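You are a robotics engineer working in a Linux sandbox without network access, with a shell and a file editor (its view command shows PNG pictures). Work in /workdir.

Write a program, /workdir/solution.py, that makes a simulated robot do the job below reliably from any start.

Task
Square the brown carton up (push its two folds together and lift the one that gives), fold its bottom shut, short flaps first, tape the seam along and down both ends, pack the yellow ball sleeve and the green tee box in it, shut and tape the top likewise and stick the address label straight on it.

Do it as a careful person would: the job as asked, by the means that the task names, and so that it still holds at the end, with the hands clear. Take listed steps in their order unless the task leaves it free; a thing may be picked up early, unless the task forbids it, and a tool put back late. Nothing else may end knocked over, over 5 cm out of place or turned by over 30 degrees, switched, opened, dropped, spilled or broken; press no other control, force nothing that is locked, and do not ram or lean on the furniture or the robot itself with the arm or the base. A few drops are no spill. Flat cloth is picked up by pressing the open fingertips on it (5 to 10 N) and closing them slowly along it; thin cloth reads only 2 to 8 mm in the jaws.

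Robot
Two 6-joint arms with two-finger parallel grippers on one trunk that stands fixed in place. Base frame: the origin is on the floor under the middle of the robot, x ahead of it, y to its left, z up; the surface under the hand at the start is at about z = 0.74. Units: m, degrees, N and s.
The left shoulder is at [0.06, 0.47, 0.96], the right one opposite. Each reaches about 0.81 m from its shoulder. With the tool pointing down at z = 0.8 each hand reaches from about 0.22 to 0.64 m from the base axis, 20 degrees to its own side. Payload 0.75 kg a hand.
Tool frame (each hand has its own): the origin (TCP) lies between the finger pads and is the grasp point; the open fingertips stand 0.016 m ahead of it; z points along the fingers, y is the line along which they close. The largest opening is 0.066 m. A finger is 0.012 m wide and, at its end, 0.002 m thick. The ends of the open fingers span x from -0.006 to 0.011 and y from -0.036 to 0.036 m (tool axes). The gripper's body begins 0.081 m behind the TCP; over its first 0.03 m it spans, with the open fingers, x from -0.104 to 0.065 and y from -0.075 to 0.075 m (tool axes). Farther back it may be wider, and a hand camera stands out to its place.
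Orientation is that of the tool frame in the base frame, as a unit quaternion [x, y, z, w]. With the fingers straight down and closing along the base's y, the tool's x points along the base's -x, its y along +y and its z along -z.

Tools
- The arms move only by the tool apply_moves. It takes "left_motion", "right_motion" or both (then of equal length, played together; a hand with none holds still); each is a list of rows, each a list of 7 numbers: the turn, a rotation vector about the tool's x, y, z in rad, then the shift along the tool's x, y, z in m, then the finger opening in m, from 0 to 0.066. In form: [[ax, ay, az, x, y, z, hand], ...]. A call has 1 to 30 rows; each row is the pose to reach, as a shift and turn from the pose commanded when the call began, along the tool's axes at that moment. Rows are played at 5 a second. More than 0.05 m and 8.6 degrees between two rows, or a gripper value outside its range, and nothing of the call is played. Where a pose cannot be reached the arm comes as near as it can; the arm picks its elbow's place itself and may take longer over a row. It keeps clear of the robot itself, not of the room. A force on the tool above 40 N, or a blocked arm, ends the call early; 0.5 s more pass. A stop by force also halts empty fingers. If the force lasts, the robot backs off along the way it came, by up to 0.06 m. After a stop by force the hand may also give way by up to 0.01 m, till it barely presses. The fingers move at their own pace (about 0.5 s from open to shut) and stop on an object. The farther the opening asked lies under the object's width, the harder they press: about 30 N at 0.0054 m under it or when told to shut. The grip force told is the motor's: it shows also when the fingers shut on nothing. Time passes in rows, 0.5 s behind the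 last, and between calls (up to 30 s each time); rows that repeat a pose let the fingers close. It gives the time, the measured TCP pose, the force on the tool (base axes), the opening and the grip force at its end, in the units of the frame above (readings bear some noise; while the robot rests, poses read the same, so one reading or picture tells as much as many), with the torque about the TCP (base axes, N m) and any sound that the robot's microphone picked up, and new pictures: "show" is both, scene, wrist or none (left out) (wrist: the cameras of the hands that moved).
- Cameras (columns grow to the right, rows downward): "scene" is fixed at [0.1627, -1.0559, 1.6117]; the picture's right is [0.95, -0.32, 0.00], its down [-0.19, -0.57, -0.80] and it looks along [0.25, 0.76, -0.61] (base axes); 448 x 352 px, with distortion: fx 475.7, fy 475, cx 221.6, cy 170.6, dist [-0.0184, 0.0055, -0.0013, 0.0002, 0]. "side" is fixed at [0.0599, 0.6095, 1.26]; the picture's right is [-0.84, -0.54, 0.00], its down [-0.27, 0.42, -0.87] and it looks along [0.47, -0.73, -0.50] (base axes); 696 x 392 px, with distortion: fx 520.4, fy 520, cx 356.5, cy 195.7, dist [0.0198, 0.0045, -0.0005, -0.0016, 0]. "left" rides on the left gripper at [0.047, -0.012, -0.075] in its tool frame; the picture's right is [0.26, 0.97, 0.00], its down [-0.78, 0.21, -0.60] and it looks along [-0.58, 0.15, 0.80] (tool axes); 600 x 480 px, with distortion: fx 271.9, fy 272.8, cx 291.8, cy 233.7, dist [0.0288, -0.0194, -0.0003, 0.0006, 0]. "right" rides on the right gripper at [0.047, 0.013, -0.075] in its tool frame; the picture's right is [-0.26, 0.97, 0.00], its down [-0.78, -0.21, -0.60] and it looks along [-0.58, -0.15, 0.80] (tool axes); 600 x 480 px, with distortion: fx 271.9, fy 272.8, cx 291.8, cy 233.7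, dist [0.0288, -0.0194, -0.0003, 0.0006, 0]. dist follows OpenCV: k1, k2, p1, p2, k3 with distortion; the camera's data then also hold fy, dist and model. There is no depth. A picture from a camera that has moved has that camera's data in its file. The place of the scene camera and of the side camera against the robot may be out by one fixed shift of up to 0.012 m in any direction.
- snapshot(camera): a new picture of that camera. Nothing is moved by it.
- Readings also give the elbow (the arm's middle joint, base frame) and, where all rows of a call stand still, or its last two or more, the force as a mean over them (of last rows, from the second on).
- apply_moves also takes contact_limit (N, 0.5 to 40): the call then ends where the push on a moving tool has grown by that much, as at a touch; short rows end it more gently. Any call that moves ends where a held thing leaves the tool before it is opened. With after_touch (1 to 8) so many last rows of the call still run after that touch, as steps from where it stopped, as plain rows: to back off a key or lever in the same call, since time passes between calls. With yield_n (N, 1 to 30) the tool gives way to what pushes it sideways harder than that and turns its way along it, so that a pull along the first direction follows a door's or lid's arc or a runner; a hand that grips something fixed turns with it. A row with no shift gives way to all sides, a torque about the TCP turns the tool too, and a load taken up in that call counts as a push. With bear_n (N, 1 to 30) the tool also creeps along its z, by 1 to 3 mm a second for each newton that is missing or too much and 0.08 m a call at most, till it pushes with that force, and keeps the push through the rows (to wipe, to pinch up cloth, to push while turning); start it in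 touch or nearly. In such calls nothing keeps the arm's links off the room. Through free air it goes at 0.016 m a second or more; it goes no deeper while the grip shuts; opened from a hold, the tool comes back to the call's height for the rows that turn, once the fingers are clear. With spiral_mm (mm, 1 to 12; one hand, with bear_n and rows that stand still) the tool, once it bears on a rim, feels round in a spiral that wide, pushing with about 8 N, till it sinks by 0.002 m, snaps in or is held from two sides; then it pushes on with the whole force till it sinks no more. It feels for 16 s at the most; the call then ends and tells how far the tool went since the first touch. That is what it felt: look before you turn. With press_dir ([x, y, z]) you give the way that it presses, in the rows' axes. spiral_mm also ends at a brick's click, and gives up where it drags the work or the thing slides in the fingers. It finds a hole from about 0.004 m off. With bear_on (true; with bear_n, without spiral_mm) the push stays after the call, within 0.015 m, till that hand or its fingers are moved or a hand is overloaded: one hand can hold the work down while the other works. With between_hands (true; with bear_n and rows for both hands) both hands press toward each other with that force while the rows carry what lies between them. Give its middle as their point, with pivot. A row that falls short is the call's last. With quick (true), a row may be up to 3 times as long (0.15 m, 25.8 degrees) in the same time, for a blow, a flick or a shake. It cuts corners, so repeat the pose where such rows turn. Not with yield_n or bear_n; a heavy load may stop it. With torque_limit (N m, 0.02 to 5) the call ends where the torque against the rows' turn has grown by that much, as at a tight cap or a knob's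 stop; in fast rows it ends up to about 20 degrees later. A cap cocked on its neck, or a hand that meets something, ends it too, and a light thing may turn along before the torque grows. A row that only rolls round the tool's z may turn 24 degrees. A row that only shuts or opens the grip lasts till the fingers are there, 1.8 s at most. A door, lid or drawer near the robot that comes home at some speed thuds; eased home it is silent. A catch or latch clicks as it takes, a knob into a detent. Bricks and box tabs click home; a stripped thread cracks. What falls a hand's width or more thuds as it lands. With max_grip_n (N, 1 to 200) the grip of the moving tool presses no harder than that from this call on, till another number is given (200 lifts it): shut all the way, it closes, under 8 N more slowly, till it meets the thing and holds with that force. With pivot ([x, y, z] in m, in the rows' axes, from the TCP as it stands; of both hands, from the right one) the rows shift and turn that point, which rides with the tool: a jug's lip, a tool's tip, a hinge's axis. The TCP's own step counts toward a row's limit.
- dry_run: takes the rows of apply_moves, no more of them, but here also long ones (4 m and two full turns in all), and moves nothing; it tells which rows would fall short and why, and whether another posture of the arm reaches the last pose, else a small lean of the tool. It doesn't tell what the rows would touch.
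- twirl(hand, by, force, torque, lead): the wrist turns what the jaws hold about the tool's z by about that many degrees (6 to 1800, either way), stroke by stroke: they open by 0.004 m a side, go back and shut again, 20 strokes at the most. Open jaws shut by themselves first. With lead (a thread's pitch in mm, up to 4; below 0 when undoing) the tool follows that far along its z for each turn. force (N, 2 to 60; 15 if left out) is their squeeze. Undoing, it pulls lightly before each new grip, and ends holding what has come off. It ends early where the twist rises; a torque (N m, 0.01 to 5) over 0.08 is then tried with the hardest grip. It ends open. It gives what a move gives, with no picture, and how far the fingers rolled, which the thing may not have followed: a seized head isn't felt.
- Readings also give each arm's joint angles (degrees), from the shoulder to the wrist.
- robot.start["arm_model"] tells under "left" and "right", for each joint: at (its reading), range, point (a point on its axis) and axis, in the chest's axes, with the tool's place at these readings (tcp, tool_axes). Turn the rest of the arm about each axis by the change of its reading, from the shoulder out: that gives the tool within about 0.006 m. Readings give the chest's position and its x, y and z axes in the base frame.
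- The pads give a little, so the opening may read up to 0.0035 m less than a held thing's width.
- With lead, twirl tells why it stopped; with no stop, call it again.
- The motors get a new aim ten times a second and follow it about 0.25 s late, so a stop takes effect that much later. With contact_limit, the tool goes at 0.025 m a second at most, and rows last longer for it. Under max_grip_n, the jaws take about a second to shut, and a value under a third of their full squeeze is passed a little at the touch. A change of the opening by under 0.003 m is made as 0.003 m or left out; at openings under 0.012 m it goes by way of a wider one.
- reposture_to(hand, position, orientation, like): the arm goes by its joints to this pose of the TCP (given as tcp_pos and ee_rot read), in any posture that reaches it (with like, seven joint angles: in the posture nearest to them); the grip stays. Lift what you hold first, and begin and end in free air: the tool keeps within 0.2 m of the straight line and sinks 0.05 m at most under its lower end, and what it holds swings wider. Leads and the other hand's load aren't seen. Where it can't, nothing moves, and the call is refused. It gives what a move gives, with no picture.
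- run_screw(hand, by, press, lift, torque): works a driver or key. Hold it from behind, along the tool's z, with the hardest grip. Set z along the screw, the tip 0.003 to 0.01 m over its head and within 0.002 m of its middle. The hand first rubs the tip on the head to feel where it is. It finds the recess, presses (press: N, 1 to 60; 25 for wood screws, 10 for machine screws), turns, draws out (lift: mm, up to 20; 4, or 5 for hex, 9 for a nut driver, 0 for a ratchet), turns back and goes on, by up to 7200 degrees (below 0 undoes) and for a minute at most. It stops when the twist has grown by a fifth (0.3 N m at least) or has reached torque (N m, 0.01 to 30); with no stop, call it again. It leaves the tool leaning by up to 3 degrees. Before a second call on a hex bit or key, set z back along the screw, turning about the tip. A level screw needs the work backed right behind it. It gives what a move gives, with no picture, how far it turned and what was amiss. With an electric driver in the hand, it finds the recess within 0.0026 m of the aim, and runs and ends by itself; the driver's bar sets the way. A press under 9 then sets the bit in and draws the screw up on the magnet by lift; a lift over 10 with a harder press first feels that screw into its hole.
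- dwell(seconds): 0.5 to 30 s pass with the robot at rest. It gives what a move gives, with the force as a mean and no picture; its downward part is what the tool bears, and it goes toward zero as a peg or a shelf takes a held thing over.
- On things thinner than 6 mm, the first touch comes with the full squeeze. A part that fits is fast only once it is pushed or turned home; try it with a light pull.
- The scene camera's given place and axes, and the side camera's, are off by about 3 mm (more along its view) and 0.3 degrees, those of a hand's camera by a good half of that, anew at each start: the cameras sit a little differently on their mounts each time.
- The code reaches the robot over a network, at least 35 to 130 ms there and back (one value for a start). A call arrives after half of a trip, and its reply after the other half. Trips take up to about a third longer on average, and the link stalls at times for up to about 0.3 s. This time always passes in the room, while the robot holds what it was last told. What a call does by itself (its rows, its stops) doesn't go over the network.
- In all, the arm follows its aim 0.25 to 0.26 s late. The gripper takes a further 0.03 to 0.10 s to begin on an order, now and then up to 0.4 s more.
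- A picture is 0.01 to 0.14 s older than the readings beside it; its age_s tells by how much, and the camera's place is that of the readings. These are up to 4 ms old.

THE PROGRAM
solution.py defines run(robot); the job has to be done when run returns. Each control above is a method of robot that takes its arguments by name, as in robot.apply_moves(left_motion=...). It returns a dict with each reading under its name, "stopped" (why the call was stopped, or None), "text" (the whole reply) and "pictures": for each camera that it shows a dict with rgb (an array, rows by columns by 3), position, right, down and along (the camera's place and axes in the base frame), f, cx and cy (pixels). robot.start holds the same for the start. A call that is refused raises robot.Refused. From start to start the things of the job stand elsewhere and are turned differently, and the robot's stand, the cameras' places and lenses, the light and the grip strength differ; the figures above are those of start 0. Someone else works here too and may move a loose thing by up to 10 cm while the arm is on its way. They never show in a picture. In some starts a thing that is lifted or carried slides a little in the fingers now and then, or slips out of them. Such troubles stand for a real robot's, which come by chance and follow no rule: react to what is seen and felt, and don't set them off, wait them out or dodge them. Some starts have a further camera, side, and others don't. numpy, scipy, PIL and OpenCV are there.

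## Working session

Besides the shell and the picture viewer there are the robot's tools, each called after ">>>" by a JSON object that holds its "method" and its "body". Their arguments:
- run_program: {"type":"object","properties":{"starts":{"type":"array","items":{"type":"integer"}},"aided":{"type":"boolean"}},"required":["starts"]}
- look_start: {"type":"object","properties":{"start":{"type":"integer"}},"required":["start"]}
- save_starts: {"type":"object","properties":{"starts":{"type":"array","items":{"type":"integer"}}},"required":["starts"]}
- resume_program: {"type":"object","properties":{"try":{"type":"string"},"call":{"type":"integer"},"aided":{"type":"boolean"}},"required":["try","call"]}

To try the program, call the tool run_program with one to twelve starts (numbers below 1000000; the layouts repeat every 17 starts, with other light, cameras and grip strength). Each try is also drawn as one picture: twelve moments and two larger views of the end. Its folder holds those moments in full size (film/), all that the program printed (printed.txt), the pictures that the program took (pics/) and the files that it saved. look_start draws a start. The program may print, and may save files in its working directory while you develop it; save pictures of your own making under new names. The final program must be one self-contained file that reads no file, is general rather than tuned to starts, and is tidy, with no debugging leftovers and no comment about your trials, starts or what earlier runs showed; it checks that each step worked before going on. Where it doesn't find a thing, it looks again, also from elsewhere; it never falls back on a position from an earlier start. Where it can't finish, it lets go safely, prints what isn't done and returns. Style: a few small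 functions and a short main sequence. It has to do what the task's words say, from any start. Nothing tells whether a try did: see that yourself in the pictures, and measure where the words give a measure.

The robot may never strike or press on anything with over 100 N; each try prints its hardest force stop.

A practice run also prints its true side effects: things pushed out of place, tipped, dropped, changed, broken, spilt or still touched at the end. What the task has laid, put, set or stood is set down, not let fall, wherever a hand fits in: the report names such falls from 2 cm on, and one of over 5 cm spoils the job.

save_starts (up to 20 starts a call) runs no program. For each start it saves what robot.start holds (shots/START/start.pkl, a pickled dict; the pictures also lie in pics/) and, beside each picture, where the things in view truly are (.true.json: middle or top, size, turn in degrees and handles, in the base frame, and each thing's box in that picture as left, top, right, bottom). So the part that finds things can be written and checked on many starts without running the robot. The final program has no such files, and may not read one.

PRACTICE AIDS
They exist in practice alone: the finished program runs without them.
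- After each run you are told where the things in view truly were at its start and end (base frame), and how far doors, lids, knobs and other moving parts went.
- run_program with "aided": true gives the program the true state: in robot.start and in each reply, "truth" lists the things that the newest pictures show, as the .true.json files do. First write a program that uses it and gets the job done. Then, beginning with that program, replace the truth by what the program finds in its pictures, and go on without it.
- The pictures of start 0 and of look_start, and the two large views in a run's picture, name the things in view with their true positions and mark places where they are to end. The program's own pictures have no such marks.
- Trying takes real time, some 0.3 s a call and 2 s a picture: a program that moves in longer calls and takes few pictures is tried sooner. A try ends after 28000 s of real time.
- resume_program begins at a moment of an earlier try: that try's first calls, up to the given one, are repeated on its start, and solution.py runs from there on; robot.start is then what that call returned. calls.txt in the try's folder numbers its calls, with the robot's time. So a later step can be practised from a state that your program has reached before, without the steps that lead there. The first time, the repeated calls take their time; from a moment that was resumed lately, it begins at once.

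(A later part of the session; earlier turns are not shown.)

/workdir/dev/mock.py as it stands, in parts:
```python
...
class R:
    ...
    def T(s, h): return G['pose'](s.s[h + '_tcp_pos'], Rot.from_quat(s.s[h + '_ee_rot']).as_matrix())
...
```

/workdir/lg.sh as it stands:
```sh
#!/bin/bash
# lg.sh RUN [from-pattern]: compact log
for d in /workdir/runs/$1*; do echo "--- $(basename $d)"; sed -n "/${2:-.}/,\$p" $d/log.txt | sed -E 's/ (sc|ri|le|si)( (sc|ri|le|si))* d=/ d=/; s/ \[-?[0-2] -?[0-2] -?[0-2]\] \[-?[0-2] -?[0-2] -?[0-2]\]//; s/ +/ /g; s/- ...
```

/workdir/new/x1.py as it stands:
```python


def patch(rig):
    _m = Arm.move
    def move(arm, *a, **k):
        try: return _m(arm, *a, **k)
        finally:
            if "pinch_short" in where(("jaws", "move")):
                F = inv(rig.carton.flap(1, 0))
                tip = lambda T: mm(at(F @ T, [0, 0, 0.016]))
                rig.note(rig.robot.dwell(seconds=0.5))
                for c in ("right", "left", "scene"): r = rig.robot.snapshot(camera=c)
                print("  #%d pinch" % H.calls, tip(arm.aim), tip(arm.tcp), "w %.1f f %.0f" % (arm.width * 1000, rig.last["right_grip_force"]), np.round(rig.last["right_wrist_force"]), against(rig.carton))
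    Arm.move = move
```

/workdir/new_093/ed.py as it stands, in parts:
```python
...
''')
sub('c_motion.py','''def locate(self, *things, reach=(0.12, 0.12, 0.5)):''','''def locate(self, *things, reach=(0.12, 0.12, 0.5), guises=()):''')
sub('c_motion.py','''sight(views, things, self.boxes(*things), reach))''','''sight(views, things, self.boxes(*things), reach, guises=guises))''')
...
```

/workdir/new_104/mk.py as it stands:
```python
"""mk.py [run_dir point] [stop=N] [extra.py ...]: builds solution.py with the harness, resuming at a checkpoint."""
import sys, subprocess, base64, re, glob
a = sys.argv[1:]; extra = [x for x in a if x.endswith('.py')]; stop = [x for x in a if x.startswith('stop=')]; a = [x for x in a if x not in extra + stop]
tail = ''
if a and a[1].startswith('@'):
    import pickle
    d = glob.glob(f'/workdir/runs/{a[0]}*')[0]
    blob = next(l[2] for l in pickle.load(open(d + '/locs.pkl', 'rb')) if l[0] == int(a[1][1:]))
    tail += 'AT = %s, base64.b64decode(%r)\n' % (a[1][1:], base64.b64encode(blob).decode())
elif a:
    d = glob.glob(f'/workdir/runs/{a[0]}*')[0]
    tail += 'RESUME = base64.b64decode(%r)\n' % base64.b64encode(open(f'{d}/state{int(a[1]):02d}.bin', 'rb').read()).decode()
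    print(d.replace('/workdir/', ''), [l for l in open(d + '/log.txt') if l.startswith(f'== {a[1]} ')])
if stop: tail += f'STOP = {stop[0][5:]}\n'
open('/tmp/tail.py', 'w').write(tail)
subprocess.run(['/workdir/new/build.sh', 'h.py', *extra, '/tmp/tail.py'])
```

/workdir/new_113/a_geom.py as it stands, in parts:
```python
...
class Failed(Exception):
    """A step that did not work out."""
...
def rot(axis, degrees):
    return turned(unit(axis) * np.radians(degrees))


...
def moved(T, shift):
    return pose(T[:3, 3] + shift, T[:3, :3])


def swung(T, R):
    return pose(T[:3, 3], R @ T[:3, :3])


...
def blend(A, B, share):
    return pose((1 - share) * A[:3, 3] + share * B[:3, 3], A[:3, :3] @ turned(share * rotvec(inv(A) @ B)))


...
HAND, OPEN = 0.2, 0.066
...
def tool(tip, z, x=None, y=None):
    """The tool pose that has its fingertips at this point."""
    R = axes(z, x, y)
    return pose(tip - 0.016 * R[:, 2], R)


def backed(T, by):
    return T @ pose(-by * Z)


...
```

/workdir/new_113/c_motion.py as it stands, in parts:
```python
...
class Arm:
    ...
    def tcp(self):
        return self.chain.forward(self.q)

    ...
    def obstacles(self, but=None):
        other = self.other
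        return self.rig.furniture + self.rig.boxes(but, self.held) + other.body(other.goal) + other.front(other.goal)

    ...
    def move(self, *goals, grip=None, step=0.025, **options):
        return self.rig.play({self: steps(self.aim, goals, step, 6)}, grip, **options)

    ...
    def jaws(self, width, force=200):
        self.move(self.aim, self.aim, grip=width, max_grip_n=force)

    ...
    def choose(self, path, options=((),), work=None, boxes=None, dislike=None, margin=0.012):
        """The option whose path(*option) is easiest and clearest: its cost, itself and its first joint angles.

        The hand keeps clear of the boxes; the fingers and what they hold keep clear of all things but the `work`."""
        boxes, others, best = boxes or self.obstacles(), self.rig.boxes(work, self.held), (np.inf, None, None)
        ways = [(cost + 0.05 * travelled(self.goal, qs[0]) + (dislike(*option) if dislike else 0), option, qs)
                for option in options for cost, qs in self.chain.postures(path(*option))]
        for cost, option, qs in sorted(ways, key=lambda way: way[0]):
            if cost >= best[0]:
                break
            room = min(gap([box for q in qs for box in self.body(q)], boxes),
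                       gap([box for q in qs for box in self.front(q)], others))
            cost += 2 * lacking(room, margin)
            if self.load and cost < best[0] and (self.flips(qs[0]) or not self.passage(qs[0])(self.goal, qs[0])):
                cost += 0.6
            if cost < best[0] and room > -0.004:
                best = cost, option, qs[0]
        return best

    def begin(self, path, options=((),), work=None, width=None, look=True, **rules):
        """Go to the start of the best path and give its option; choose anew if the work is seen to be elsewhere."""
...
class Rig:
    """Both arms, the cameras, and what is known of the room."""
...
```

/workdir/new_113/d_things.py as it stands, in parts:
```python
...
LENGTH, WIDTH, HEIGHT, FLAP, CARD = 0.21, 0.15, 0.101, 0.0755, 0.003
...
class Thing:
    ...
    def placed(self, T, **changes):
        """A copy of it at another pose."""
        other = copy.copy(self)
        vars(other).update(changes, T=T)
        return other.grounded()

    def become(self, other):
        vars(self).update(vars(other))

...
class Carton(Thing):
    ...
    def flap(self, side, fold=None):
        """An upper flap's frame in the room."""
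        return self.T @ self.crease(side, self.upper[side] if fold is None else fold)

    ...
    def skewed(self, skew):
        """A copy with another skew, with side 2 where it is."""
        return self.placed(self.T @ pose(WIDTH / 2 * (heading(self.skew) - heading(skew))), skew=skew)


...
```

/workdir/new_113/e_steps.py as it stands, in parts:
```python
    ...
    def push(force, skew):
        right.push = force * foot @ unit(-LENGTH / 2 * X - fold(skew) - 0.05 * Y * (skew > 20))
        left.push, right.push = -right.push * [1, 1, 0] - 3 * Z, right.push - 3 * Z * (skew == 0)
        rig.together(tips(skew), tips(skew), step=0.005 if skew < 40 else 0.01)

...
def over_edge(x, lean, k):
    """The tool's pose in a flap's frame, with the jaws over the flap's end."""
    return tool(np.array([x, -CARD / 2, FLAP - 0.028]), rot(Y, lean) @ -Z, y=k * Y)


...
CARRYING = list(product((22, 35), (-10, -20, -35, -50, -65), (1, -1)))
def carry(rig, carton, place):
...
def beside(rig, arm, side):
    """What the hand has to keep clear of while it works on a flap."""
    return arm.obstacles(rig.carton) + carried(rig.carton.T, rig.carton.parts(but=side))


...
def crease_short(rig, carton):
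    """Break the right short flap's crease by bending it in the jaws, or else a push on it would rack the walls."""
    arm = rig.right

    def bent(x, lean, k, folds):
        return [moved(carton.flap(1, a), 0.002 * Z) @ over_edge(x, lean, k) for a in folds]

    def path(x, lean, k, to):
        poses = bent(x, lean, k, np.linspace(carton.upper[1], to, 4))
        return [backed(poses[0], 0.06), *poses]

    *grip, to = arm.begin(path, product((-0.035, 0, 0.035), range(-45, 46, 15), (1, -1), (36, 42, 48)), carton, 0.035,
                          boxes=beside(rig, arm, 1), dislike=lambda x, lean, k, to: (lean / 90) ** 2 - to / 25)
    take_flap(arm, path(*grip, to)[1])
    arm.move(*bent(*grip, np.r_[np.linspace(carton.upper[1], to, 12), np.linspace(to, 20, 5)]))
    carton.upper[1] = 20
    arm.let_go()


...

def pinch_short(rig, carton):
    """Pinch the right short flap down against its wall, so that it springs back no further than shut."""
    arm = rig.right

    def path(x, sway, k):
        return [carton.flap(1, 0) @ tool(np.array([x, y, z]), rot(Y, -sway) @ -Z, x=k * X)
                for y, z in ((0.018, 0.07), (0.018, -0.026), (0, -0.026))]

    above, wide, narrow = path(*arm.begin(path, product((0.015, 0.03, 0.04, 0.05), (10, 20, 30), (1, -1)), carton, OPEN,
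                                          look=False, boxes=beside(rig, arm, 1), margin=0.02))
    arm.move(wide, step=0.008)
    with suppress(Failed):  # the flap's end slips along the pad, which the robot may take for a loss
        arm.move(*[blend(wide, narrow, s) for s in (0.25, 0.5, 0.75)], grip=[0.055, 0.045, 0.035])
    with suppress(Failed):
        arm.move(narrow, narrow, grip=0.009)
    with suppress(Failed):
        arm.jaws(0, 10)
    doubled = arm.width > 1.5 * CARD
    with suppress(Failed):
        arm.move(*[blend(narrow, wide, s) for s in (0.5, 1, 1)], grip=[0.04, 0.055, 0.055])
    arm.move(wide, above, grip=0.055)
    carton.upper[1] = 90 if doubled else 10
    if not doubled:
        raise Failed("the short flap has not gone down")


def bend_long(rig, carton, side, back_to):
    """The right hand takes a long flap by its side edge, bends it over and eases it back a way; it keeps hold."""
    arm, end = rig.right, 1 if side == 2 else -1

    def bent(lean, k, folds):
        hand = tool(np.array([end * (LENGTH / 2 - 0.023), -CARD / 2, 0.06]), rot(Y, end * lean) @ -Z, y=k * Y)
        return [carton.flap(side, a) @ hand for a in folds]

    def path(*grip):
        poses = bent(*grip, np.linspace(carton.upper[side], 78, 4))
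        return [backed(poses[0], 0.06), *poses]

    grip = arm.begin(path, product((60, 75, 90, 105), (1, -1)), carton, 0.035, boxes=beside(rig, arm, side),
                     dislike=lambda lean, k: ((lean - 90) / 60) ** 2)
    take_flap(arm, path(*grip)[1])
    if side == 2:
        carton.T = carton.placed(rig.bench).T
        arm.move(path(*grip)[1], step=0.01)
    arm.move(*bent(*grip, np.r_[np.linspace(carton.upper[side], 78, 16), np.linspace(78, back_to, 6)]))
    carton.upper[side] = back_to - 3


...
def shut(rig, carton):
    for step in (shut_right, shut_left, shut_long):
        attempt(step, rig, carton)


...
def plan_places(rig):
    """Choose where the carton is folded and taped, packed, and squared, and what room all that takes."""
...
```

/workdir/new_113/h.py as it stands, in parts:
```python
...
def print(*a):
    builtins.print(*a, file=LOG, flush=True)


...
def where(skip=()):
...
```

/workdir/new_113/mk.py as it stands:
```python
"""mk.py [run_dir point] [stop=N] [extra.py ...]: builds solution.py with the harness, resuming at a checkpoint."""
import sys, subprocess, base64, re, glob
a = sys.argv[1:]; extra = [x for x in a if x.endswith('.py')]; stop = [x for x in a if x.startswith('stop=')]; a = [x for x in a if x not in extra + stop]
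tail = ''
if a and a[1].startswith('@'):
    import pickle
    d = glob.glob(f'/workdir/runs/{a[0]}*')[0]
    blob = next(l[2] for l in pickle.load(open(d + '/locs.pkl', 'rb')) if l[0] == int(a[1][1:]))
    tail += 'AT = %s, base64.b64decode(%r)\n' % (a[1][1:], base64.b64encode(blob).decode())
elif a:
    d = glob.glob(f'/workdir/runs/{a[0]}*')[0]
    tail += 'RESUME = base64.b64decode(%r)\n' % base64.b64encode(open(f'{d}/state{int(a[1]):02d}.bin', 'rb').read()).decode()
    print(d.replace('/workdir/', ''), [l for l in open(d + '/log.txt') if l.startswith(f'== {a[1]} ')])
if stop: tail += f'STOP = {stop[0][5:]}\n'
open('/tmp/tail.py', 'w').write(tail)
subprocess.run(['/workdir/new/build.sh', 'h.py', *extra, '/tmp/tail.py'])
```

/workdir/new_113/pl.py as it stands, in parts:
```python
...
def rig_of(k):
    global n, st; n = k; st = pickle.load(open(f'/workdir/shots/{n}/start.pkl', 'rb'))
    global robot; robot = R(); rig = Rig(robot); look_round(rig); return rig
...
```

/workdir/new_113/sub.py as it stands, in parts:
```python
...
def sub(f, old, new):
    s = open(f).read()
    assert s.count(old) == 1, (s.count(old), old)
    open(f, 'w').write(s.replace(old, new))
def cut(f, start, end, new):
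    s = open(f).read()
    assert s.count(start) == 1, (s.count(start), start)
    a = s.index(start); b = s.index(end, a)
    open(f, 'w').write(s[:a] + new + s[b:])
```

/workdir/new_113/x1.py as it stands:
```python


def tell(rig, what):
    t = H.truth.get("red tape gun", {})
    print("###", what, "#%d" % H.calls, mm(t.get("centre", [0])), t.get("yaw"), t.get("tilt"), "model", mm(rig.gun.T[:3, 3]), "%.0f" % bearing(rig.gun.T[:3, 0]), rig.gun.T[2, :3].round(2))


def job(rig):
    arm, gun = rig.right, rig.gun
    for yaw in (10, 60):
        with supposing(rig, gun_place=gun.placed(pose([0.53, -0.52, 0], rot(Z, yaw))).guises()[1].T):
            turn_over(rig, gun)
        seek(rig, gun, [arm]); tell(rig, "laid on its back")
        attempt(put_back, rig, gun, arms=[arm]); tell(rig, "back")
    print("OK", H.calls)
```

```bash
cd /workdir; sed -n '/^# -* turning\|^def flip/,$p' new/e_steps.py | sed -n '1,400p' | awk '/^def flip/{f=1} f' | awk '/^def plan_label/{s=1} /^def squaring_cost/{s=0} !s'
```

```text
def flipping(carton, place):
    """How to squeeze the carton so as to turn it over about its seam: the way, the holds, the grips and their dislike."""
    turns = np.linspace(0, 180, 7)
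    leans = 11 * np.cos(np.radians(np.r_[0, turns, 180]))

    def way():
        over = [swung(place, rot(Y, a)) for a in turns]
        return [carton.T, *[moved(T, 0.195 * Z) for T in over], moved(over[-1], (TOP - 0.002) * Z)]

    def on_wall(side, step, roll, k, off):
        tip = np.array([0, -CARD - off - 0.007 * abs(np.sin(np.radians(leans[step]))), 0])
        return carton.wall(side) @ pose(-0.008 * Z, rot(Y, roll)) @ tool(tip, rot(X, -leans[step]) @ Y, y=k * X)

    holds = partial(on_wall, 0), partial(on_wall, 1)
    return way, holds, list(product(range(-30, 31, 10), (1, -1))), lambda roll, k: abs(roll) / 60


def flip(rig, carton):
    unturned = carton.placed(carton.T)
    squeeze(rig, carton, 10, *flipping(carton, rig.bench))
    carton.become(carton.placed(rig.bench, skew=90.0, upper=np.zeros(4), lower=np.full(4, 90.0), spread=FLAPPING * (np.arange(11) != 6)))
    seek(rig, carton, rig.arms)
    if taped(rig, unturned.placed(carton.T), ON_SEAM):
        carton.become(unturned.placed(carton.T))
        raise Failed("the taped side is still up")


# ---------------------------------------------------------------- the goods

def picking(thing, along, lean, turn_by, depth=0.016):
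    """The path to one of the goods, with the jaws over its long sides."""
    (_, half), = thing.bright
    tip = np.array([along * (half[0] - 0.016), 0, half[2] - depth])
    return from_above(thing.T @ pose(R=rot(Z, turn_by)) @ tool(tip, tilt(X, lean), x=-X))


def pick(arm, thing, grips):
    """Take one of the goods by the best of these grips, and lift it."""
    above, taken = picking(thing, *arm.begin(partial(picking, thing), grips, thing, OPEN,
                                             dislike=lambda along, lean, *_: abs(lean) / 200 + abs(along) / 2))
    across = 2 * thing.bright[0][1][1]
    arm.grasp(taken, 15, across - 0.006, across + 0.002)
    arm.take(thing)
    arm.move(above, step=0.015)


def unfit(rig, thing, T):
    """How badly this place suits one of the goods while the carton is worked on."""
    boxes = carried(T, thing.parts())
    (x, y, _), reach = corners(boxes).T, np.linalg.norm((T[:3, 3] - SHOULDER["left"])[:2])
    return (lacking(gap(boxes, rig.work_room), 0.02) ** 0.5 + 2 * lacking(gap(boxes, rig.boxes(thing)), 0.04)
            + lacking(gap(boxes, carton_room(rig.packing_place)), 0.08)
            + lacking(min(x.min() - rig.near_edge, rig.left_end - y.max()), 0.012)
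            + lacking(min(0.62 - reach, reach - 0.34), 0.05) ** 0.5)


PARKING = list(product((-0.5, 0, 0.5), range(-45, 46, 15), (0, 180), (0.02,)))


def effort(arm, thing, grips=PARKING):
    return arm.choose(partial(picking, thing), grips, thing)[0]


def park(rig, thing):
    """Move one of the goods out of the way; where the left hand cannot reach it, the right one passes it on."""
    places = [(pose(p, rot(Z, a)),) for a in range(0, 360, 45)
              for p in grid(np.arange(0.25, 0.64, 0.03), np.arange(-0.02, 0.5, 0.03), thing.T[2, 3])]
    for arm in rig.arms[::-1] if effort(rig.left, thing) > effort(rig.right, thing) + 2 else [rig.left]:
        if unfit(rig, thing, thing.T) > 0.3:
            pick(arm, thing, PARKING)
            _, place, _ = arm.choose(lambda T: from_above(T @ inv(arm.in_hand)), places,
                                     dislike=lambda T: 4 * unfit(rig, thing, T) + np.abs(T[:2, 3] - [0.5, 0.4]) @ [1, 3])
            put_down(arm, *place or [arm.origin])
            rig.locate(thing)
            if arm is rig.right:
                arm.watch(rig.carton)
    if unfit(rig, thing, thing.T) > 1.5:
        raise Failed(f"the {thing.name} is still in the way")


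def is_in(carton, thing):
    return np.all(np.abs(at(inv(carton.T), thing.T[:3, 3])) < np.array([LENGTH, WIDTH, HEIGHT]) / 2)


def pack(rig, thing, along, roll, incline):
    """Lay one of the goods across the carton's floor. The hand only fits in leaning, with its fingers near the far wall."""
    arm, carton, floor = rig.left, rig.carton, 0.0055 - HEIGHT / 2

    def inside(x, height, yaw=0.0, rolled=0.0):
        R = rot(Z, yaw) @ rot(Y, -rolled)
        return carton.T @ tool(rot(Z, yaw) @ [0, -0.052, 0] + [x, 0, floor + height], R @ tilt(-Y, 32), x=R @ Y)

    def path(yaw):
        return [inside(0, 0.25, yaw), inside(0, 0.175, yaw), inside(0, 0.165), inside(along, 0.1, 0, roll), inside(along, 0.05, 0, roll)]

    def above_floor():
        return at(inv(carton.T), corners(thing.boxes()))[:, 2].min() - floor

    if is_in(carton, thing):
        return
    grips = [(1, 32 - incline, a) for a in (0, 180)]
    if effort(arm, thing, grips) > 3:
        park(rig, thing)
    pick(arm, thing, grips)
    yaw, = arm.begin(path, [(50,), (-50,)], carton)
    if strayed(rig, thing) > 0.012:
        raise Failed(f"the {thing.name} has slid in the fingers")
    arm.move(*path(yaw), step=0.015)
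    for limit in (7, 12):
        if above_floor() > 0.008:
            arm.shift(-(above_floor() + 0.005) * Z, contact_limit=limit)
    arm.leave(pose(thing.T[:3, 3], axes(Z, x=thing.T[:3, 0])), carton.T[2, 3] + floor)
    arm.jaws(arm.width + 0.011)
    arm.move(inside(along, 0.1, 0, roll), inside(0, 0.15), backed(inside(0, 0.15), 0.08), step=0.015)
    rig.locate(thing, carton, reach=(0.04, 0.03, 0.4))
    if not is_in(carton, thing):
        raise Failed(f"the {thing.name} is not in the carton")


def fill(rig, carton):
    attempt(hold, rig, carton, rig.left, rig.packing_place)
    rig.left.let_go()
    attempt(pack, rig, rig.sleeve, 0.039, 9, 3)
    attempt(pack, rig, rig.tees, -0.023, 0, 12)
    rig.things = [carton, rig.feeder, rig.gun]


# ---------------------------------------------------------------- the label

PINCHED = (0.015 - LABEL[0] / 2) * X


def on_label(sway, k):
    """The tool's pose in the label's frame, with the jaws over the label's free end."""
    R = rot(Y, 15) @ rot(Z, -sway)
    return tool(PINCHED + 0.018 * np.sin(np.radians(sway)) * Y, R @ X, y=k * R @ Z)


def label_place(carton, arm):
    """On the near long flap, with the label's free end toward the hand that lays it."""
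    return carton.T @ pose([0, 0.039, TOP], rot(Z, 90 - 90 * SIGN[arm.side]))


def peeling(feeder, *grip):
    T = feeder.T @ on_label(*grip)
    return [backed(T, 0.05), T, *[moved(T, feeder.T[:3, :3] @ by) for by in ([-0.003, 0, 0.015], [-0.023, 0, 0.045], [-0.05, 0, 0.1])]]


def laying(place, grip, height, ahead=0.0):
    """The tool's pose while it lowers the label to a place, far end first."""
    return place @ pose(PINCHED + [ahead, 0, height], rot(Y, 8)) @ pose(-PINCHED) @ on_label(*grip)


def squaring_cost(rig, fixed, place):
    flat = rig.carton.placed(place)
    cost = sum(lacking(gap(boxes, fixed), 0.02) for boxes in squaring_room(rig, flat))
    cost += lacking(min(at(place, [x, 0, 0.04])[0] for x in (-0.2, 0.2)) - rig.near_edge, 0.02)
    cost += angle(place, rig.carton.T) / 100 + distance(place, rig.bench)
    cost += sum(lacking(LONGEST_LEVER - lever(flat, side), 0.04) for side in SIDES)
    for arm, skew, path, options in (
            (rig.left, 45, lambda k: [at_low_fold(flat, 0.012, 0, 0, k)], [(-1,), (1,)]),
            (rig.left, 90, lambda: [on_upper_wall(flat, 90, "left")], [()]),
            (rig.right, 90, lambda: [at_high_fold(flat, skew, 0.012) for skew in (0, 45, 90)], [()]),
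            (rig.right, 135, lambda: [on_upper_wall(flat, skew, "right") for skew in (80, 135)], [()]),
            (rig.right, 80, partial(carrying, flat.skewed(80), rig.bench), CARRYING[:10])):
        if cost > 4:
            return np.inf
        cost += arm.choose(path, options, boxes=fixed + flat.skewed(skew).boxes(), margin=0.02)[0]
    return cost


def plan_places(rig):
    """Choose where the carton is folded and taped, packed, and squared, and what room all that takes."""
    fixed = rig.furniture[1:] + rig.feeder.boxes() + rig.gun.boxes()
    rig.gun_place = rig.gun.T
    places = [pose(p, rot(Z, a) @ axes(-X, x=Y)) for a in range(-20, 41, 10)
              for p in grid(np.arange(0.32, 0.52, 0.02), np.arange(-0.32, -0.09, 0.025))]
    with supposing(rig, things=[rig.feeder, rig.gun]):
        rig.bench = best_place(rig, fixed, turning_room, np.array([0.41, -0.04]), (2, 4), partial(flipping_cost, rig))
        rig.squaring_place = min(places, key=partial(squaring_cost, rig, fixed))
    rig.packing_place = best_place(rig, fixed, carton_room, np.array([rig.bench[0, 3], 0.03]), (2, 12))
    flat = rig.carton.placed(rig.squaring_place)
    rig.work_room = (turning_room(rig.bench) + carton_room(rig.packing_place) + sum(squaring_room(rig, flat), [])
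                     + carried(rig.bench, [block([0, -0.06, 0], [0.32, 0.06, 0.1])])
                     + carried(flat.T @ flat.wall(2), [block([-0.25, 0, -0.06], [0, 0.1, 0.06])]))


def clear_bench(rig, _):
    plan_places(rig)
    for thing in sorted((rig.sleeve, rig.tees), key=partial(effort, rig.left)):
        attempt(park, rig, thing)
    rig.left.watch(rig.carton)
```

```bash
cd /workdir/new; cat mock.py; sed -n '/^def carton_room/,/^def squaring_cost/p' e_steps.py; sed -n '/^def squeeze/,/^def flipping/p' e_steps.py
```

```text
"""mock.py [-v] layouts...: kinematics-only run of the code base."""
import sys, os, pickle, glob, time, subprocess
V = '-v' in sys.argv; args = [a for a in sys.argv[1:] if a != '-v']
if len(args) > 1:
    from concurrent.futures import ThreadPoolExecutor
    for o in ThreadPoolExecutor(2).map(lambda a: subprocess.run([sys.executable, __file__, a] + ['-v'] * V, capture_output=True, text=True, env=dict(os.environ, OMP_NUM_THREADS='1', OPENBLAS_NUM_THREADS='1')), args): print(o.stdout + o.stderr[-800:], end='', flush=True)
    sys.exit()
n = int(args[0]); os.makedirs(f'/tmp/mock{n}', exist_ok=True); os.chdir(f'/tmp/mock{n}')
for f in sorted(glob.glob('/workdir/new/[a-f]_*.py')) + ['/workdir/new/h.py']: exec(compile(open(f).read(), f, 'exec'))
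MOCK, VERBOSE = True, V
st = pickle.load(open(f'/workdir/shots/{n}/start.pkl', 'rb'))
class R:
    class Refused(Exception): pass
    def __init__(s): s.start = st; s.s = dict(st, stopped=None, text=''); s.q = {h: np.radians(np.delete(st[h + '_joint angles'], 2)) for h in SIDES}
    def out(s, dt):
        s.s = dict(s.s, time=s.s['time'] + dt, **{h + '_joint angles': np.insert(np.degrees(q), 2, 0) for h, q in s.q.items()}); return s.s
    def apply_moves(s, **k):
        for h in SIDES:
            if h + '_motion' in k:
                c = Chain(h); T = c.forward(s.q[h]); rows = k[h + '_motion']
                s.q[h] = c.follow(s.q[h], [T @ pose(w[3:6], turned(w[:3])) for w in rows])[-1]; s.s[h + '_width'] = rows[-1][6] or (0.006 if k.get('max_grip_n') == 10 else getattr(s, 'w', 0))
        return s.out(0.5 + len(rows) / 5)
    def reposture_to(s, hand, position, orientation, like): s.q[hand] = np.radians(np.delete(like, 2)); return s.out(2)
    def dwell(s, seconds): return s.out(seconds)
robot = R()
Chain.lag = lambda *a: 0
Rig.locate = lambda *a, **k: 0.0
Rig.redder = lambda *a: float(sys._getframe(2).f_code.co_name != "flip")
_grasp0 = Arm.grasp
def _mg(arm, T, force, least, most):
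    robot.w = max((least + most) / 2, 0); _grasp0(arm, T, force, least, most); robot.w = 0
Arm.grasp = _mg
def look_round(rig):
    Ts, (rig.near_edge, rig.left_end), rig.furniture = pickle.load(open('/workdir/new/layouts.pkl', 'rb'))[n]
    things = [Carton(), Cuboid("ball sleeve", YELLOW, 0.135, 0.046, 0.046), Cuboid("tee box", GREEN, 0.095, 0.05, 0.03), label_feeder(), Gun()]
    rig.carton, rig.sleeve, rig.tees, rig.feeder, rig.gun = rig.things = [t.placed(T) for t, T in zip(things, Ts)]
    for a in rig.arms: a.repose(HOME)
_route = Arm.route
def _rt(arm, q):
    r = _route(arm, q)
    if len(r) > 1 and arm.held and arm.held.mass: print('  detour with gun', where(('_rt', 'travel')), len(r))
    return r
Arm.route = _rt
run(robot)
builtins.print(f'--- layout {n}\n' + ''.join(l for l in open('log.txt') if V or not l.startswith(('==', '   ', 'edges')) or l.startswith(('    ', '   why'))), end='')
def carton_room(place):
    return carried(place, [block([-0.108, -0.078, 0], [0.108, 0.078, 0.18])])


def best_place(rig, fixed, room, wish, weights, labour=lambda place: 0):
    """The place near the wished one where the standing carton has its room(place), stays on the table and is easy to work on."""
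    def cost(place):
        return (lacking(gap(room(place), fixed), 0.025) + lacking(place[0, 3] - rig.near_edge - 0.07, 0.035)
                + np.abs(place[:2, 3] - wish) @ weights)

    places = [standing(*wish + shift[:2]) for shift in grid(np.arange(-0.12, 0.1, 0.01), np.arange(-0.1, 0.04, 0.01))]
    return min(sorted(places, key=cost)[:36], key=lambda place: cost(place) + labour(place))


def flipping_cost(rig, place):
    """What it takes to turn the carton over here, also if it should stand a little farther out."""
    carton = rig.carton.placed(moved(place, 0.006 * X), skew=90.0, upper=np.full(4, 90.0))
    return squeezing_cost(rig, *flipping(carton, moved(place, 0.006 * X)))


def squaring_room(rig, flat):
    """What the flat carton sweeps on its way to where it lies, and what it sweeps as it is squared there."""
    way = [pose(blend(rig.carton.T, flat.T, drawn)[:3, 3], blend(rig.carton.T, flat.T, swung_by)[:3, :3])
           for drawn, swung_by in ((0.3, 0), (0.6, 0.3), (1, 0.5))]
    return ([box for T in way for box in flat.placed(T).boxes()],
            [box for skew in (flat.skew, 90, 135) for box in flat.skewed(skew).boxes()])


def squaring_cost(rig, fixed, place):
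def squeeze(rig, carton, force, way, holds, grips, dislike):
    """Squeeze the carton between the hands and lead it along way()."""
    chosen = [arm.begin(lambda *grip: squeezing(way(), hold, *grip), grips, carton, OPEN, boxes=arm.obstacles(carton), dislike=dislike)
              for arm, hold in zip(rig.arms, holds)]

    def hands(step, off):
        return [carton.T @ hold(step, *grip, off) for hold, grip in zip(holds, chosen)]

    rig.together(hands(0, 0.05), hands(0, 0.015), step=0.01)
    if strayed(rig, carton) > 0.015:
        raise Failed("the carton has moved")
    rig.together(hands(0, 0.004), step=0.01)
    for step, carton.T in [(0, carton.T), *enumerate(way())]:
        left, right = hands(step, 0)
        rig.right.push = force * unit((at(left, 0.016 * Z) - at(right, 0.016 * Z)) * [1, 1, 0])
        rig.left.push = -rig.right.push
        rig.together((left, right), step=0.012, turn=4)
    rig.left.push = rig.right.push = np.zeros(3)
    rig.together(hands(-1, 0.015), step=0.003)
    rig.together(hands(-1, 0.05), step=0.01)


def at_corner(out, _, roll, lean, k, off):
    """The open fingertips astride one of the carton's upright edges; `out` is the level way out of that corner."""
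    R = rot(out, roll) @ axes(tilt(-out, 90 - lean), y=k * np.cross(Z, out))
    inward = OPEN / 2 * np.cos(np.radians(roll)) - 0.007 * np.sin(np.radians(lean))
    corner = np.sign(out) * [LENGTH / 2 + CARD, WIDTH / 2 + CARD, 0] + (HEIGHT / 2 - 0.016 - OPEN / 2 * abs(R[2, 1])) * Z
    return tool(corner + (min(off, 0.015) - inward) * out + max(off - 0.015, 0) * Z, R[:, 2], y=R[:, 1])


def turn(rig, carton):
    """Give the shut carton half a turn on the bench, in two strokes, each time by two opposite corners."""
    grips, goal = list(product(range(-45, 46, 15), (35, 50, 62, 72), (1, -1))), carton.placed(swung(rig.bench, rot(Z, 180))).T
    stops = [moved(swung(goal, rot(Z, -rest)), shift) for rest in (70, 90) for shift in grid((0, -0.025, -0.05), (-0.03, 0, 0.03), 0)]

    def dislike(roll, lean, k):
        return abs(roll) / 200 + abs(lean - 45) / 100

    def way(start, end):
        return [blend(start, end, s) for s in np.linspace(0, 1, 5)]

    def holds(start, end):
        out = max(map(heading, (45, 135, 225, 315)), key=lambda corner: blend(start, end, 0.5)[1, :3] @ corner)
        return partial(at_corner, out), partial(at_corner, -out)

    def cost(*stroke):
        return brushing(rig, *stroke) + squeezing_cost(rig, partial(way, *stroke), holds(*stroke), grips, dislike)

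    for _ in range(4):
        if angle(carton.T, goal) < 12:
            return
        stop = goal if angle(carton.T, goal) < 110 else min(
            stops, key=lambda T: cost(carton.T, T) + cost(T, goal) + lacking(T[0, 3] - rig.near_edge - 0.04, 0.04))
        squeeze(rig, carton, 6, lambda: way(carton.T, stop), holds(carton.T, stop), grips, dislike)
        seek(rig, carton, rig.arms)
    raise Failed("the carton does not turn")


def hold_shut(rig, carton):
    press_flaps(rig, carton, on_flaps(rig, carton, ((0, 0.05), (0, 0.003)))[1])


def tape(rig, carton):
    """Tape the seam in two halves, with a half turn of the carton between them."""
    carton.spread = RACKING
    attempt(tape_strip, rig, rig.gun, arms=[rig.right])
    rig.left.lift_off()
    rig.left.watch(carton)
    attempt(turn, rig, carton)
    carton.T = carton.T @ pose(R=rot(Z, 180))
    attempt(hold_shut, rig, carton)
    attempt(tape_strip, rig, rig.gun, arms=[rig.right])
    rig.left.lift_off()


def flipping(carton, place):
```

```bash
cd /workdir/new; cat > /tmp/e.py <<'EOF'
from sub import *
cut('e_steps.py', 'def pinch_short', 'def bend_long', '''def pinch_short(rig, carton):
    """Pinch the right short flap down against its wall, so that it springs back no further than shut.

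    The flap draws the finger on it inward, so the hand bears outward on the way down."""
    arm = rig.right

    def path(x, sway, k):
        return [carton.flap(1, 0) @ tool(np.array([x, y, z]), rot(Y, -sway) @ -Z, x=k * X)
                for y, z in ((0.018, 0.07), (0.016, 0.038), (0.005, 0.008), (0.006, -0.026), (0, -0.026))]

    *down, wide, narrow = path(*arm.begin(path, product((0.015, 0.03, 0.04, 0.05), (10, 20, 30), (1, -1)), carton, OPEN,
                                          look=False, boxes=beside(rig, arm, 1), margin=0.02))
    arm.move(*down, wide, step=0.008)
    if arm.tcp[2, 3] > wide[2, 3] + 0.018:
        raise Failed("a finger is caught on the wall")
    with suppress(Failed):  # the flap's end slips along the pad, which the robot may take for a loss
        arm.move(*[blend(wide, narrow, s) for s in (0.25, 0.5, 0.75)], grip=[0.055, 0.045, 0.035])
    with suppress(Failed):
        arm.move(narrow, narrow, grip=0.009)
    with suppress(Failed):
        arm.jaws(0, 10)
    doubled = 1.5 * CARD < arm.width < 4 * CARD
    with suppress(Failed):
        arm.move(*[blend(narrow, wide, s) for s in (0.5, 1, 1)], grip=[0.04, 0.055, 0.055])
    arm.move(wide, down[0], grip=0.055)
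    carton.upper[1] = 90 if doubled else 10
    if not doubled:
        raise Failed("the short flap has not gone down")


''')
sub('e_steps.py', "yaw, = arm.begin(path, [(50,), (-50,)], carton)", "yaw, = arm.begin(path, [(50,), (-50,)], carton, boxes=arm.obstacles(carton))")
sub('c_motion.py', "room > -0.004", "room > -0.012")
sub('e_steps.py', "product((-0.035, 0, 0.035), range(-45, 46, 15), (1, -1), (36, 42, 48))", "product((-0.035, 0, 0.035), range(-45, 46, 15), (1, -1), (30, 36, 42, 48))")
EOF
python3 /tmp/e.py; grep -n "rig.bench" e_steps.py | cut -c1-150; cat sub.py
cat > /tmp/t.py <<'EOF'
import sys; sys.path.insert(0,'/workdir/new')
from pl import *
for k in (15, 4, 5):
    rig = rig_of(k); plan_places(rig); print(k, rig.bench[:2,3], rig.squaring_place[:2,3])
    rig.things = [rig.carton, rig.feeder, rig.gun]
    for dy in (0, -0.02, -0.04, -0.06):
        c = rig.carton
        lying = c.placed(rig.squaring_place, skew=80.0)
        place = moved(rig.bench, [0.008, dy, 0])
        c.become(lying)
        cc = rig.right.choose(partial(carrying, c, place), CARRYING, c, margin=0.02, dislike=lambda pitch, lean, k: pitch / 30 + abs(lean + 20) / 100)
        c.become(c.placed(place, skew=77.0))
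        def path(x, lean, k, to):
            poses = [moved(c.flap(1, a), 0.002 * Z) @ over_edge(x, lean, k) for a in np.linspace(0, to, 4)]
            return [backed(poses[0], 0.06), *poses]
        r = rig.right.choose(path, list(product((-0.035, 0, 0.035), range(-45, 46, 15), (1, -1), (30, 36, 42, 48))), c, boxes=beside(rig, rig.right, 1), dislike=lambda x, lean, k, to: (lean / 90) ** 2 - to / 25)
        def path2(lean, k):
            hand = over_edge(-0.07, -lean, k)
            return [backed(c.flap(2) @ hand, 0.06), c.flap(2) @ hand, c.placed(rig.bench).flap(2) @ hand]
        h = rig.left.choose(path2, list(product((15, 30, 45, 60), (1, -1))), c, dislike=lambda lean, k: ((lean - 35) / 60) ** 2)
        print(dy, 'carry %.2f' % cc[0], cc[1], 'crease %.2f' % r[0], r[1], 'hold %.2f' % h[0], h[1])
EOF
python3 /tmp/t.py
```

```text
237:    rig.left.watch(carton.placed(rig.bench), 100)
265:        carry(rig, carton, rig.bench)
384:        carton.T = carton.placed(rig.bench).T
410:    hold(rig, carton, rig.left, rig.bench)
418:    hold(rig, carton, rig.right, rig.bench)
659:    grips, goal = list(product(range(-45, 46, 15), (35, 50, 62, 72), (1, -1))), carton.placed(swung(rig.bench, rot(Z, 180))).T
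721:    squeeze(rig, carton, 10, *flipping(carton, rig.bench))
722:    carton.become(carton.placed(rig.bench, skew=90.0, upper=np.zeros(4), lower=np.full(4, 90.0), spread=FLAPPING * (np.arange(11) != 6)))
857:    carton = rig.carton.placed(rig.bench)
932:    attempt(slide, rig, carton, rig.bench, arm.other, arms=[arm.other])
979:    cost += angle(place, rig.carton.T) / 100 + distance(place, rig.bench)
986:            (rig.right, 80, partial(carrying, flat.skewed(80), rig.bench), CARRYING[:10])):
1000:        rig.bench = best_place(rig, fixed, turning_room, np.array([0.41, -0.04]), (2, 4), partial(flipping_cost, rig))
1002:    rig.packing_place = best_place(rig, fixed, carton_room, np.array([rig.bench[0, 3], 0.03]), (2, 12))
1004:    rig.work_room = (turning_room(rig.bench) + carton_room(rig.packing_place) + sum(squaring_room(rig, flat), [])
1005:                     + carried(rig.bench, [block([0, -0.06, 0], [0.32, 0.06, 0.1])])
"""sub(file, old, new) for quick edits."""
def sub(f, old, new):
    s = open(f).read()
    assert s.count(old) == 1, (s.count(old), old)
    open(f, 'w').write(s.replace(old, new))
def cut(f, start, end, new):
    s = open(f).read()
    assert s.count(start) == 1, (s.count(start), start)
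    a = s.index(start); b = s.index(end, a)
    open(f, 'w').write(s[:a] + new + s[b:])
15 [ 0.45 -0.04] [ 0.42  -0.145]
0 carry 3.54 (35, -35, 1) crease -0.86 (0.035, -30, 1, 30) hold 0.09 (30, 1)
-0.02 carry 3.66 (35, -35, 1) crease -1.06 (0.035, -30, 1, 36) hold 0.10 (30, 1)
-0.04 carry 3.78 (35, -35, 1) crease -1.25 (0.035, -30, 1, 42) hold 0.10 (30, 1)
-0.06 carry 3.91 (35, -35, 1) crease -1.47 (0.035, -30, 1, 42) hold 0.10 (30, 1)
4 [ 0.41 -0.04] [ 0.4   -0.095]
0 carry 2.05 (22, -35, 1) crease -1.19 (0.035, -30, 1, 36) hold 0.09 (30, 1)
-0.02 carry 0.95 (22, -20, 1) crease -1.35 (0.035, -30, 1, 42) hold 0.09 (30, 1)
-0.04 carry 0.93 (22, -20, 1) crease -1.50 (0.035, -30, 1, 48) hold 0.09 (30, 1)
-0.06 carry 0.93 (22, -20, 1) crease -1.69 (0.035, -30, 1, 48) hold 0.10 (30, 1)
5 [ 0.36 -0.14] [ 0.36 -0.22]
0 carry 6.86 (35, -65, -1) crease -1.70 (0.035, -30, 1, 48) hold 0.09 (30, 1)
-0.02 carry 6.86 (35, -65, -1) crease -1.70 (0.035, -30, 1, 48) hold 0.09 (30, 1)
-0.04 carry 6.86 (35, -65, -1) crease -1.70 (0.035, -30, 1, 48) hold 0.10 (30, 1)
-0.06 carry 6.86 (35, -65, -1) crease -1.70 (0.035, -30, 1, 48) hold 0.10 (30, 1)
```

```bash
cd /workdir/new; cat > /tmp/e.py <<'EOF'
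from sub import *
sub('e_steps.py', "        carry(rig, carton, rig.bench)\n", "        carry(rig, carton, rig.standing_place)\n")
sub('e_steps.py', "partial(carrying, flat.skewed(80), rig.bench)", "partial(carrying, flat.skewed(80), rig.standing_place)")
sub('e_steps.py', "        rig.squaring_place = min(", "        rig.standing_place = moved(rig.bench, -0.04 * Y)\n        rig.squaring_place = min(")
sub('e_steps.py', '"""Choose where the carton is folded and taped, packed, and squared, and what room all that takes."""', '"""Choose where the carton is folded and taped, stood up, squared, and packed, and what room all that takes."""')
sub('mock.py', "Rig.locate = lambda *a, **k: 0.0\n", '''NOISE = float(os.environ.get('NOISE', 0)); rng = np.random.default_rng(int(os.environ.get('SEED', 0)) * 100 + n)
def _loc(rig, *things, **k):
    if not NOISE: return 0.0
    t = things[0]
    if t.floor and not any(a.push.any() for a in rig.arms):
        t.T = swung(moved(t.T, NOISE * np.r_[np.clip(rng.normal(0, 0.005, 2), -0.009, 0.009), 0]), rot(Z, NOISE * rng.normal(0, 1.2) + 1e-9))
        if t.name == 'carton' and t.T[2, 2] > 0.9 and t.spread[7]:
            t.upper = np.where(t.upper < 8, np.clip(rng.normal(1, 3, 4) * NOISE, -6, 7), t.upper)
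    return 0.0
Rig.locate = _loc
''')
sub('mock.py', "os.makedirs(f'/tmp/mock{n}', exist_ok=True); os.chdir(f'/tmp/mock{n}')", "os.makedirs(f'/tmp/mock{n}', exist_ok=True); os.chdir(f'/tmp/mock{n}')")
EOF
python3 /tmp/e.py; sed -n '/^def turning_room/,/^def carton_room/p' e_steps.py; (NOISE=1 timeout 570 python3 mock.py 0 1 2 3 4 5 6 7 8 9 10 11 12 13 > /tmp/m1.txt 2>&1); grep -v "why" /tmp/m1.txt | cut -c1-130
```

```text
def turning_room(place):
    return [(place @ pose(0.13 * Z, rot(Z, a)), np.array([0.127, 0.034, 0.13])) for a in range(0, 180, 30)]


def carton_room(place):
--- layout 0
places [400 -60] [380 30] [360 -120] 90 [491 337] -180 [544 247] 0
  l slide/drag cost 1.26 (0.14 0.08 30 -45) [ 65  53  56 -14  44  28]
DONE #619 t=1069 cpu=56
--- layout 1
places [370 -50] [370 30] [400 -120] 100 [581 280] 46 [483 345] -179
  detour with gun put_back/put_down 2
  detour with gun put_back/put_down 2
DONE #643 t=1141 cpu=61
--- layout 2
places [410 -60] [410 30] [420 -95] 90 [481 409] -179 [607 435] -90
  l pack/pick cost 1.34 (1 29 180) [ 10  19 114 -16  19  25]
DONE #610 t=1061 cpu=59
--- layout 3
places [410 -40] [410 30] [420 -95] 100 [487 338] 180 [548 252] -0
DONE #625 t=1084 cpu=58
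--- layout 4
places [410 -40] [410 30] [400 -95] 90 [493 392] 180 [551 281] -178
  l pack/pick cost 1.14 (1 29 180) [ 12  21 110 -16  21  25]
DONE #614 t=1071 cpu=63
--- layout 5
places [360 -140] [330 30] [360 -220] 100 [498 251] -1 [492 346] 0
  r stand_up/carry cost 1.35 (22 -10 1) [106   1 154 -82  70  67]
DONE #612 t=1069 cpu=61
--- layout 6
  l park/pick cost 1.75 (-0.5 45 0 0.02) [  32   52   65   51   64 -103]
places [360 -40] [360 30] [360 -195] 90 [519 315] 2 [553 221] -1
DONE #635 t=1105 cpu=73
--- layout 7
places [410 -40] [410 30] [380 -170] 80 [486 398] 179 [547 312] -180
  l pack/pick cost 1.31 (1 29 180) [ 11  20 113 -14  19  22]
DONE #590 t=1021 cpu=64
--- layout 8
places [410 -40] [410 30] [420 -95] 100 [488 331] -0 [557 224] 135
DONE #614 t=1068 cpu=74
--- layout 9
places [370 -50] [370 30] [400 -95] 110 [516 301] -178 [493 406] -1
  l slide/drag cost 1.18 (0.14 -0.03 30 -45) [ 61  53  55 -12  43  22]
DONE #613 t=1069 cpu=69
--- layout 10
places [410 -40] [410 30] [420 -95] 100 [491 399] -180 [548 306] -1
  detour with gun put_back/put_down 2
  l pack/pick cost 1.20 (1 29 180) [ 11  21 111 -15  20  24]
DONE #606 t=1063 cpu=69
--- layout 11
places [380 -40] [370 30] [360 -170] 90 [601 318] 90 [487 339] 179
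DONE #585 t=1011 cpu=69
--- layout 12
places [410 -40] [410 30] [400 -95] 90 [494 348] 179 [555 250] -179
DONE #609 t=1064 cpu=65
--- layout 13
  l park/pick cost 1.32 (0 30 180 0.02) [ 41  56  50  30  64 -76]
places [410 -40] [410 30] [420 -95] 90 [580 317] 0 [553 222] 180
DONE #636 t=1122 cpu=67
```

```bash
cd /workdir/new; (NOISE=1 timeout 570 python3 mock.py 14 15 16 > /tmp/m1.txt 2>&1); grep -v "why" /tmp/m1.txt | cut -c1-130; python3 mk.py 114_start72 7 stop=9 x1.py
```

```text
--- layout 14
places [410 -40] [410 30] [400 -95] 80 [481 398] -179 [546 319] 179
  l pack/pick cost 1.33 (1 29 180) [ 11  19 114 -19  20  29]
DONE #611 t=1062 cpu=63
--- layout 15
  l park/pick cost 1.59 (-0.5 30 180 0.02) [ 40  58  47  31  70 -84]
places [450 -40] [460 30] [420 -120] 90 [577 283] -44 [439 314] 179
  r stand_up/carry cost 2.04 (22 -35 1) [  76   12  142 -131   53   83]
  l flip/squeeze cost 1.23 (0 1) [  19   43  101  -82  -71 -143]
DONE #624 t=1089 cpu=58
--- layout 16
places [400 -40] [400 30] [400 -95] 100 [555 259] -0 [553 162] 90
  l pack/pick cost 2.56 (1 20 180) [ 28  52  55  19  65 -69]
DONE #631 t=1112 cpu=68
runs/114_start72 ['== 7 shut_right carton #423 t=570 cpu=100\n']
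```

>>> {"method": "resume_program", "body": {"try": "runs/114_start72", "call": 423, "aided": true}}

```text
start 72: the program ran to its end; ended at 714 s after 132 calls; force stops 0; side effects: none; picture: runs/116_start72/film.png
truly, at the start (base frame, m): brown carton middle [0.461, -0.156, 0.742], turned -123.0 degrees; yellow ball sleeve middle [0.33, 0.104, 0.763], turned 106.0 degrees; brown carton inside top [0.424, -0.131, 0.818], turned -123.0 degrees; green tee box middle [0.466, 0.112, 0.755], turned 16.0 degrees; address label middle [0.589, 0.095, 0.815], turned -63.0 degrees; brown carton back bottom flap middle [0.305, -0.233, 0.751], turned to 0.0 degrees (shut 90.0, open 0.0); brown carton back wall middle [0.379, -0.281, 0.751], turned to 178.0 degrees (shut 90.0, open 0.0); brown carton front bottom flap middle [0.386, -0.107, 0.742], turned to 0.0 degrees (shut 90.0, open 0.0); brown carton left bottom flap middle [0.406, -0.084, 0.748], turned to 0.0 degrees (shut 90.0, open 0.0); brown carton right bottom flap middle [0.291, -0.26, 0.744], turned to -0.0 degrees (shut 90.0, open 0.0); brown carton left wall middle [0.477, -0.131, 0.748], turned to 2.0 degrees (shut 90.0, open 0.0); brown carton right wall middle [0.362, -0.307, 0.744], turned to 2.0 degrees (shut 90.0, open 0.0); brown carton back top flap middle [0.453, -0.33, 0.751], turned to 0.0 degrees (shut 90.0, open 0.0); brown carton front top flap middle [0.535, -0.204, 0.742], turned to 0.0 degrees (shut 90.0, open 0.0); brown carton left top flap middle [0.548, -0.177, 0.748], turned to 0.0 degrees (shut 90.0, open 0.0); brown carton right top flap middle [0.434, -0.353, 0.744], turned to -0.0 degrees (shut 90.0, open 0.0)
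truly, at the end (base frame, m): brown carton middle [0.326, -0.04, 0.866], turned -90.0 degrees; yellow ball sleeve middle [0.482, 0.398, 0.763], turned 180.0 degrees; brown carton inside top [0.403, -0.04, 0.911], turned -90.0 degrees; green tee box middle [0.541, 0.311, 0.755], turned -1.0 degrees; address label middle [0.589, 0.095, 0.815], turned -63.0 degrees; brown carton right bottom flap middle [0.404, -0.113, 0.908], turned to 98.6 degrees (shut 90.0, open 0.0); brown carton right wall middle [0.403, -0.15, 0.866], turned to 87.4 degrees (shut 90.0, open 0.0); brown carton back bottom flap middle [0.459, -0.047, 0.949], turned to 32.7 degrees (shut 90.0, open 0.0); brown carton back wall middle [0.48, -0.047, 0.866], turned to 92.6 degrees (shut 90.0, open 0.0); brown carton right top flap middle [0.403, -0.15, 0.782], turned to 0.5 degrees (shut 90.0, open 0.0); brown carton front bottom flap middle [0.327, -0.04, 0.955], turned to 0.5 degrees (shut 90.0, open 0.0); brown carton left bottom flap middle [0.402, 0.026, 0.919], turned to 81.2 degrees (shut 90.0, open 0.0); brown carton back top flap middle [0.479, -0.047, 0.778], turned to 0.8 degrees (shut 90.0, open 0.0); brown carton front top flap middle [0.327, -0.04, 0.778], turned to 0.7 degrees (shut 90.0, open 0.0); brown carton left wall middle [0.404, 0.063, 0.866], turned to 87.4 degrees (shut 90.0, open 0.0); brown carton left top flap middle [0.404, 0.064, 0.782], turned to -0.4 degrees (shut 90.0, open 0.0)
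truly, parts that move: brown carton back bottom flap turns from 90 (shut) to 0 (open) degrees: 0 at the start, -2.9 to 33 on the way, 32.7 at the end; brown carton back wall turns from 90 (shut) to 0 (open) degrees: 178 at the start, 91.1 to 178 on the way, 92.6 at the end; brown carton front bottom flap turns from 90 (shut) to 0 (open) degrees: 0 at the start, -0.3 to 0.8 on the way, 0.5 at the end; brown carton left bottom flap turns from 90 (shut) to 0 (open) degrees: 0 at the start, -1.4 to 98.2 on the way, 81.2 at the end; brown carton right bottom flap turns from 90 (shut) to 0 (open) degrees: -0 at the start, -0.1 to 172 on the way, 98.6 at the end; brown carton left wall turns from 90 (shut) to 0 (open) degrees: 2 at the start, 2 to 88.9 on the way, 87.4 at the end; brown carton right wall turns from 90 (shut) to 0 (open) degrees: 2 at the start, 2 to 88.9 on the way, 87.4 at the end; brown carton back top flap turns from 90 (shut) to 0 (open) degrees: 0 at the start, -0.2 to 1.1 on the way, 0.8 at the end
```

```bash
cd /workdir; W=200 ./lg.sh 116
```

```text
--- 116_start72
== 7 shut_right #424 t=571 cpu=0
 #433 see shut_right/crease_short 0.92 d=7 [410 -44] 90 sk 78 err [7 0 0] 0 w77
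 r shut_right/crease_short cost -1.19 (0.035 -30 1 36) [ 54 13 84 -29 73 69]
 #436 grasp r shut_right/crease_short w=2.6 f=22
 #447 see shut_right/hold 0.9 d=5 [410 -42] 90 sk 77 [-1 14 1 -1] err [7 3 0] 0 w78 b 0 11 0 -2
 l shut_right/hold cost 0.09 (30 1) [ 45 9 89 27 65 -53]
 #450 grasp l shut_right/hold w=2.6 f=22
 #461 see shut_right/push_short 0.96 d=2 [409 -40] 90 sk 77 [-2 14 0 -1] err [8 2 -1] 0 w77 b -1 11 0 -1
 r shut_right/push_short cost 0.40 (24 15 1) [ 34 20 78 25 95 -153]
 #470 pinch [-56 6 77] [-57 5 77] w 66.0 f 0 [4. 3. 0.] err [8 1 0] 0 w86 b -1 54 1 -2
 r shut_right/pinch_short cost 0.17 (0.05 20 -1) [ 48 26 67 -16 76 48]
 #479 pinch [50 6 -26] [47 13 -18] w 66.0 f 0 [-1. 1. 8.] err [8 1 0] 1 w87 b -1 114 0 -1
 #484 pinch [50 2 -26] [49 7 -21] w 35.6 f 4 [3. 7. 0.] err [9 1 0] 0 w87 b -1 128 0 -1
 #489 pinch [50 0 -26] [51 -1 -21] w 9.9 f 4 [ 0. 1. 0.] err [8 1 0] 0 w88 b -1 165 0 -1
 #494 pinch [50 0 -26] [51 -1 -21] w 6.3 f 9 [0. 0. 0.] err [8 1 -1] 0 w89 b -1 172 0 -1
 #499 pinch [50 6 -26] [53 6 -23] w 54.8 f 0 [-3. -3. 1.] err [8 1 0] 0 w87 b -1 127 0 -1
 #504 pinch [50 18 70] [51 17 72] w 54.8 f 0 [ 1. 1. -2.] err [8 1 0] 0 w87 b -1 126 0 -1
== 8 shut_left #505 t=651 cpu=4
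 #514 see shut_left/hold 0.95 d=9 [409 -26] 90 sk 86 [ 0 90 1 -2] err [8 3 0] 0 w87 b -1 126 0 -1
 r shut_left/hold cost 0.11 (30 -1) [ 42 1 99 24 63 -60]
 #517 grasp r shut_left/hold w=2.6 f=22
 #528 see shut_left/push_short 0.94 d=6 [407 -38] 90 sk 88 [ 0 90 -1 -2] err [7 1 0] -1 w87 b -1 106 1 -1
 l shut_left/push_short cost 0.30 (18 15 -1) [ 38 21 77 25 89 -146]
 #541 see shut_left/bend_long 0.84 d=14 [411 -42] 90 sk 87 [97 90 -1 -3] err [8 1 0] 0 w87 b 96 99 0 -1
 r shut_left/bend_long cost 0.14 (90 -1) [ 11 33 100 96 84 46]
 #544 grasp r shut_left/bend_long w=2.6 f=22
== 9 shut_long #551 t=714 cpu=7
end w87 b 81 99 0 33
```

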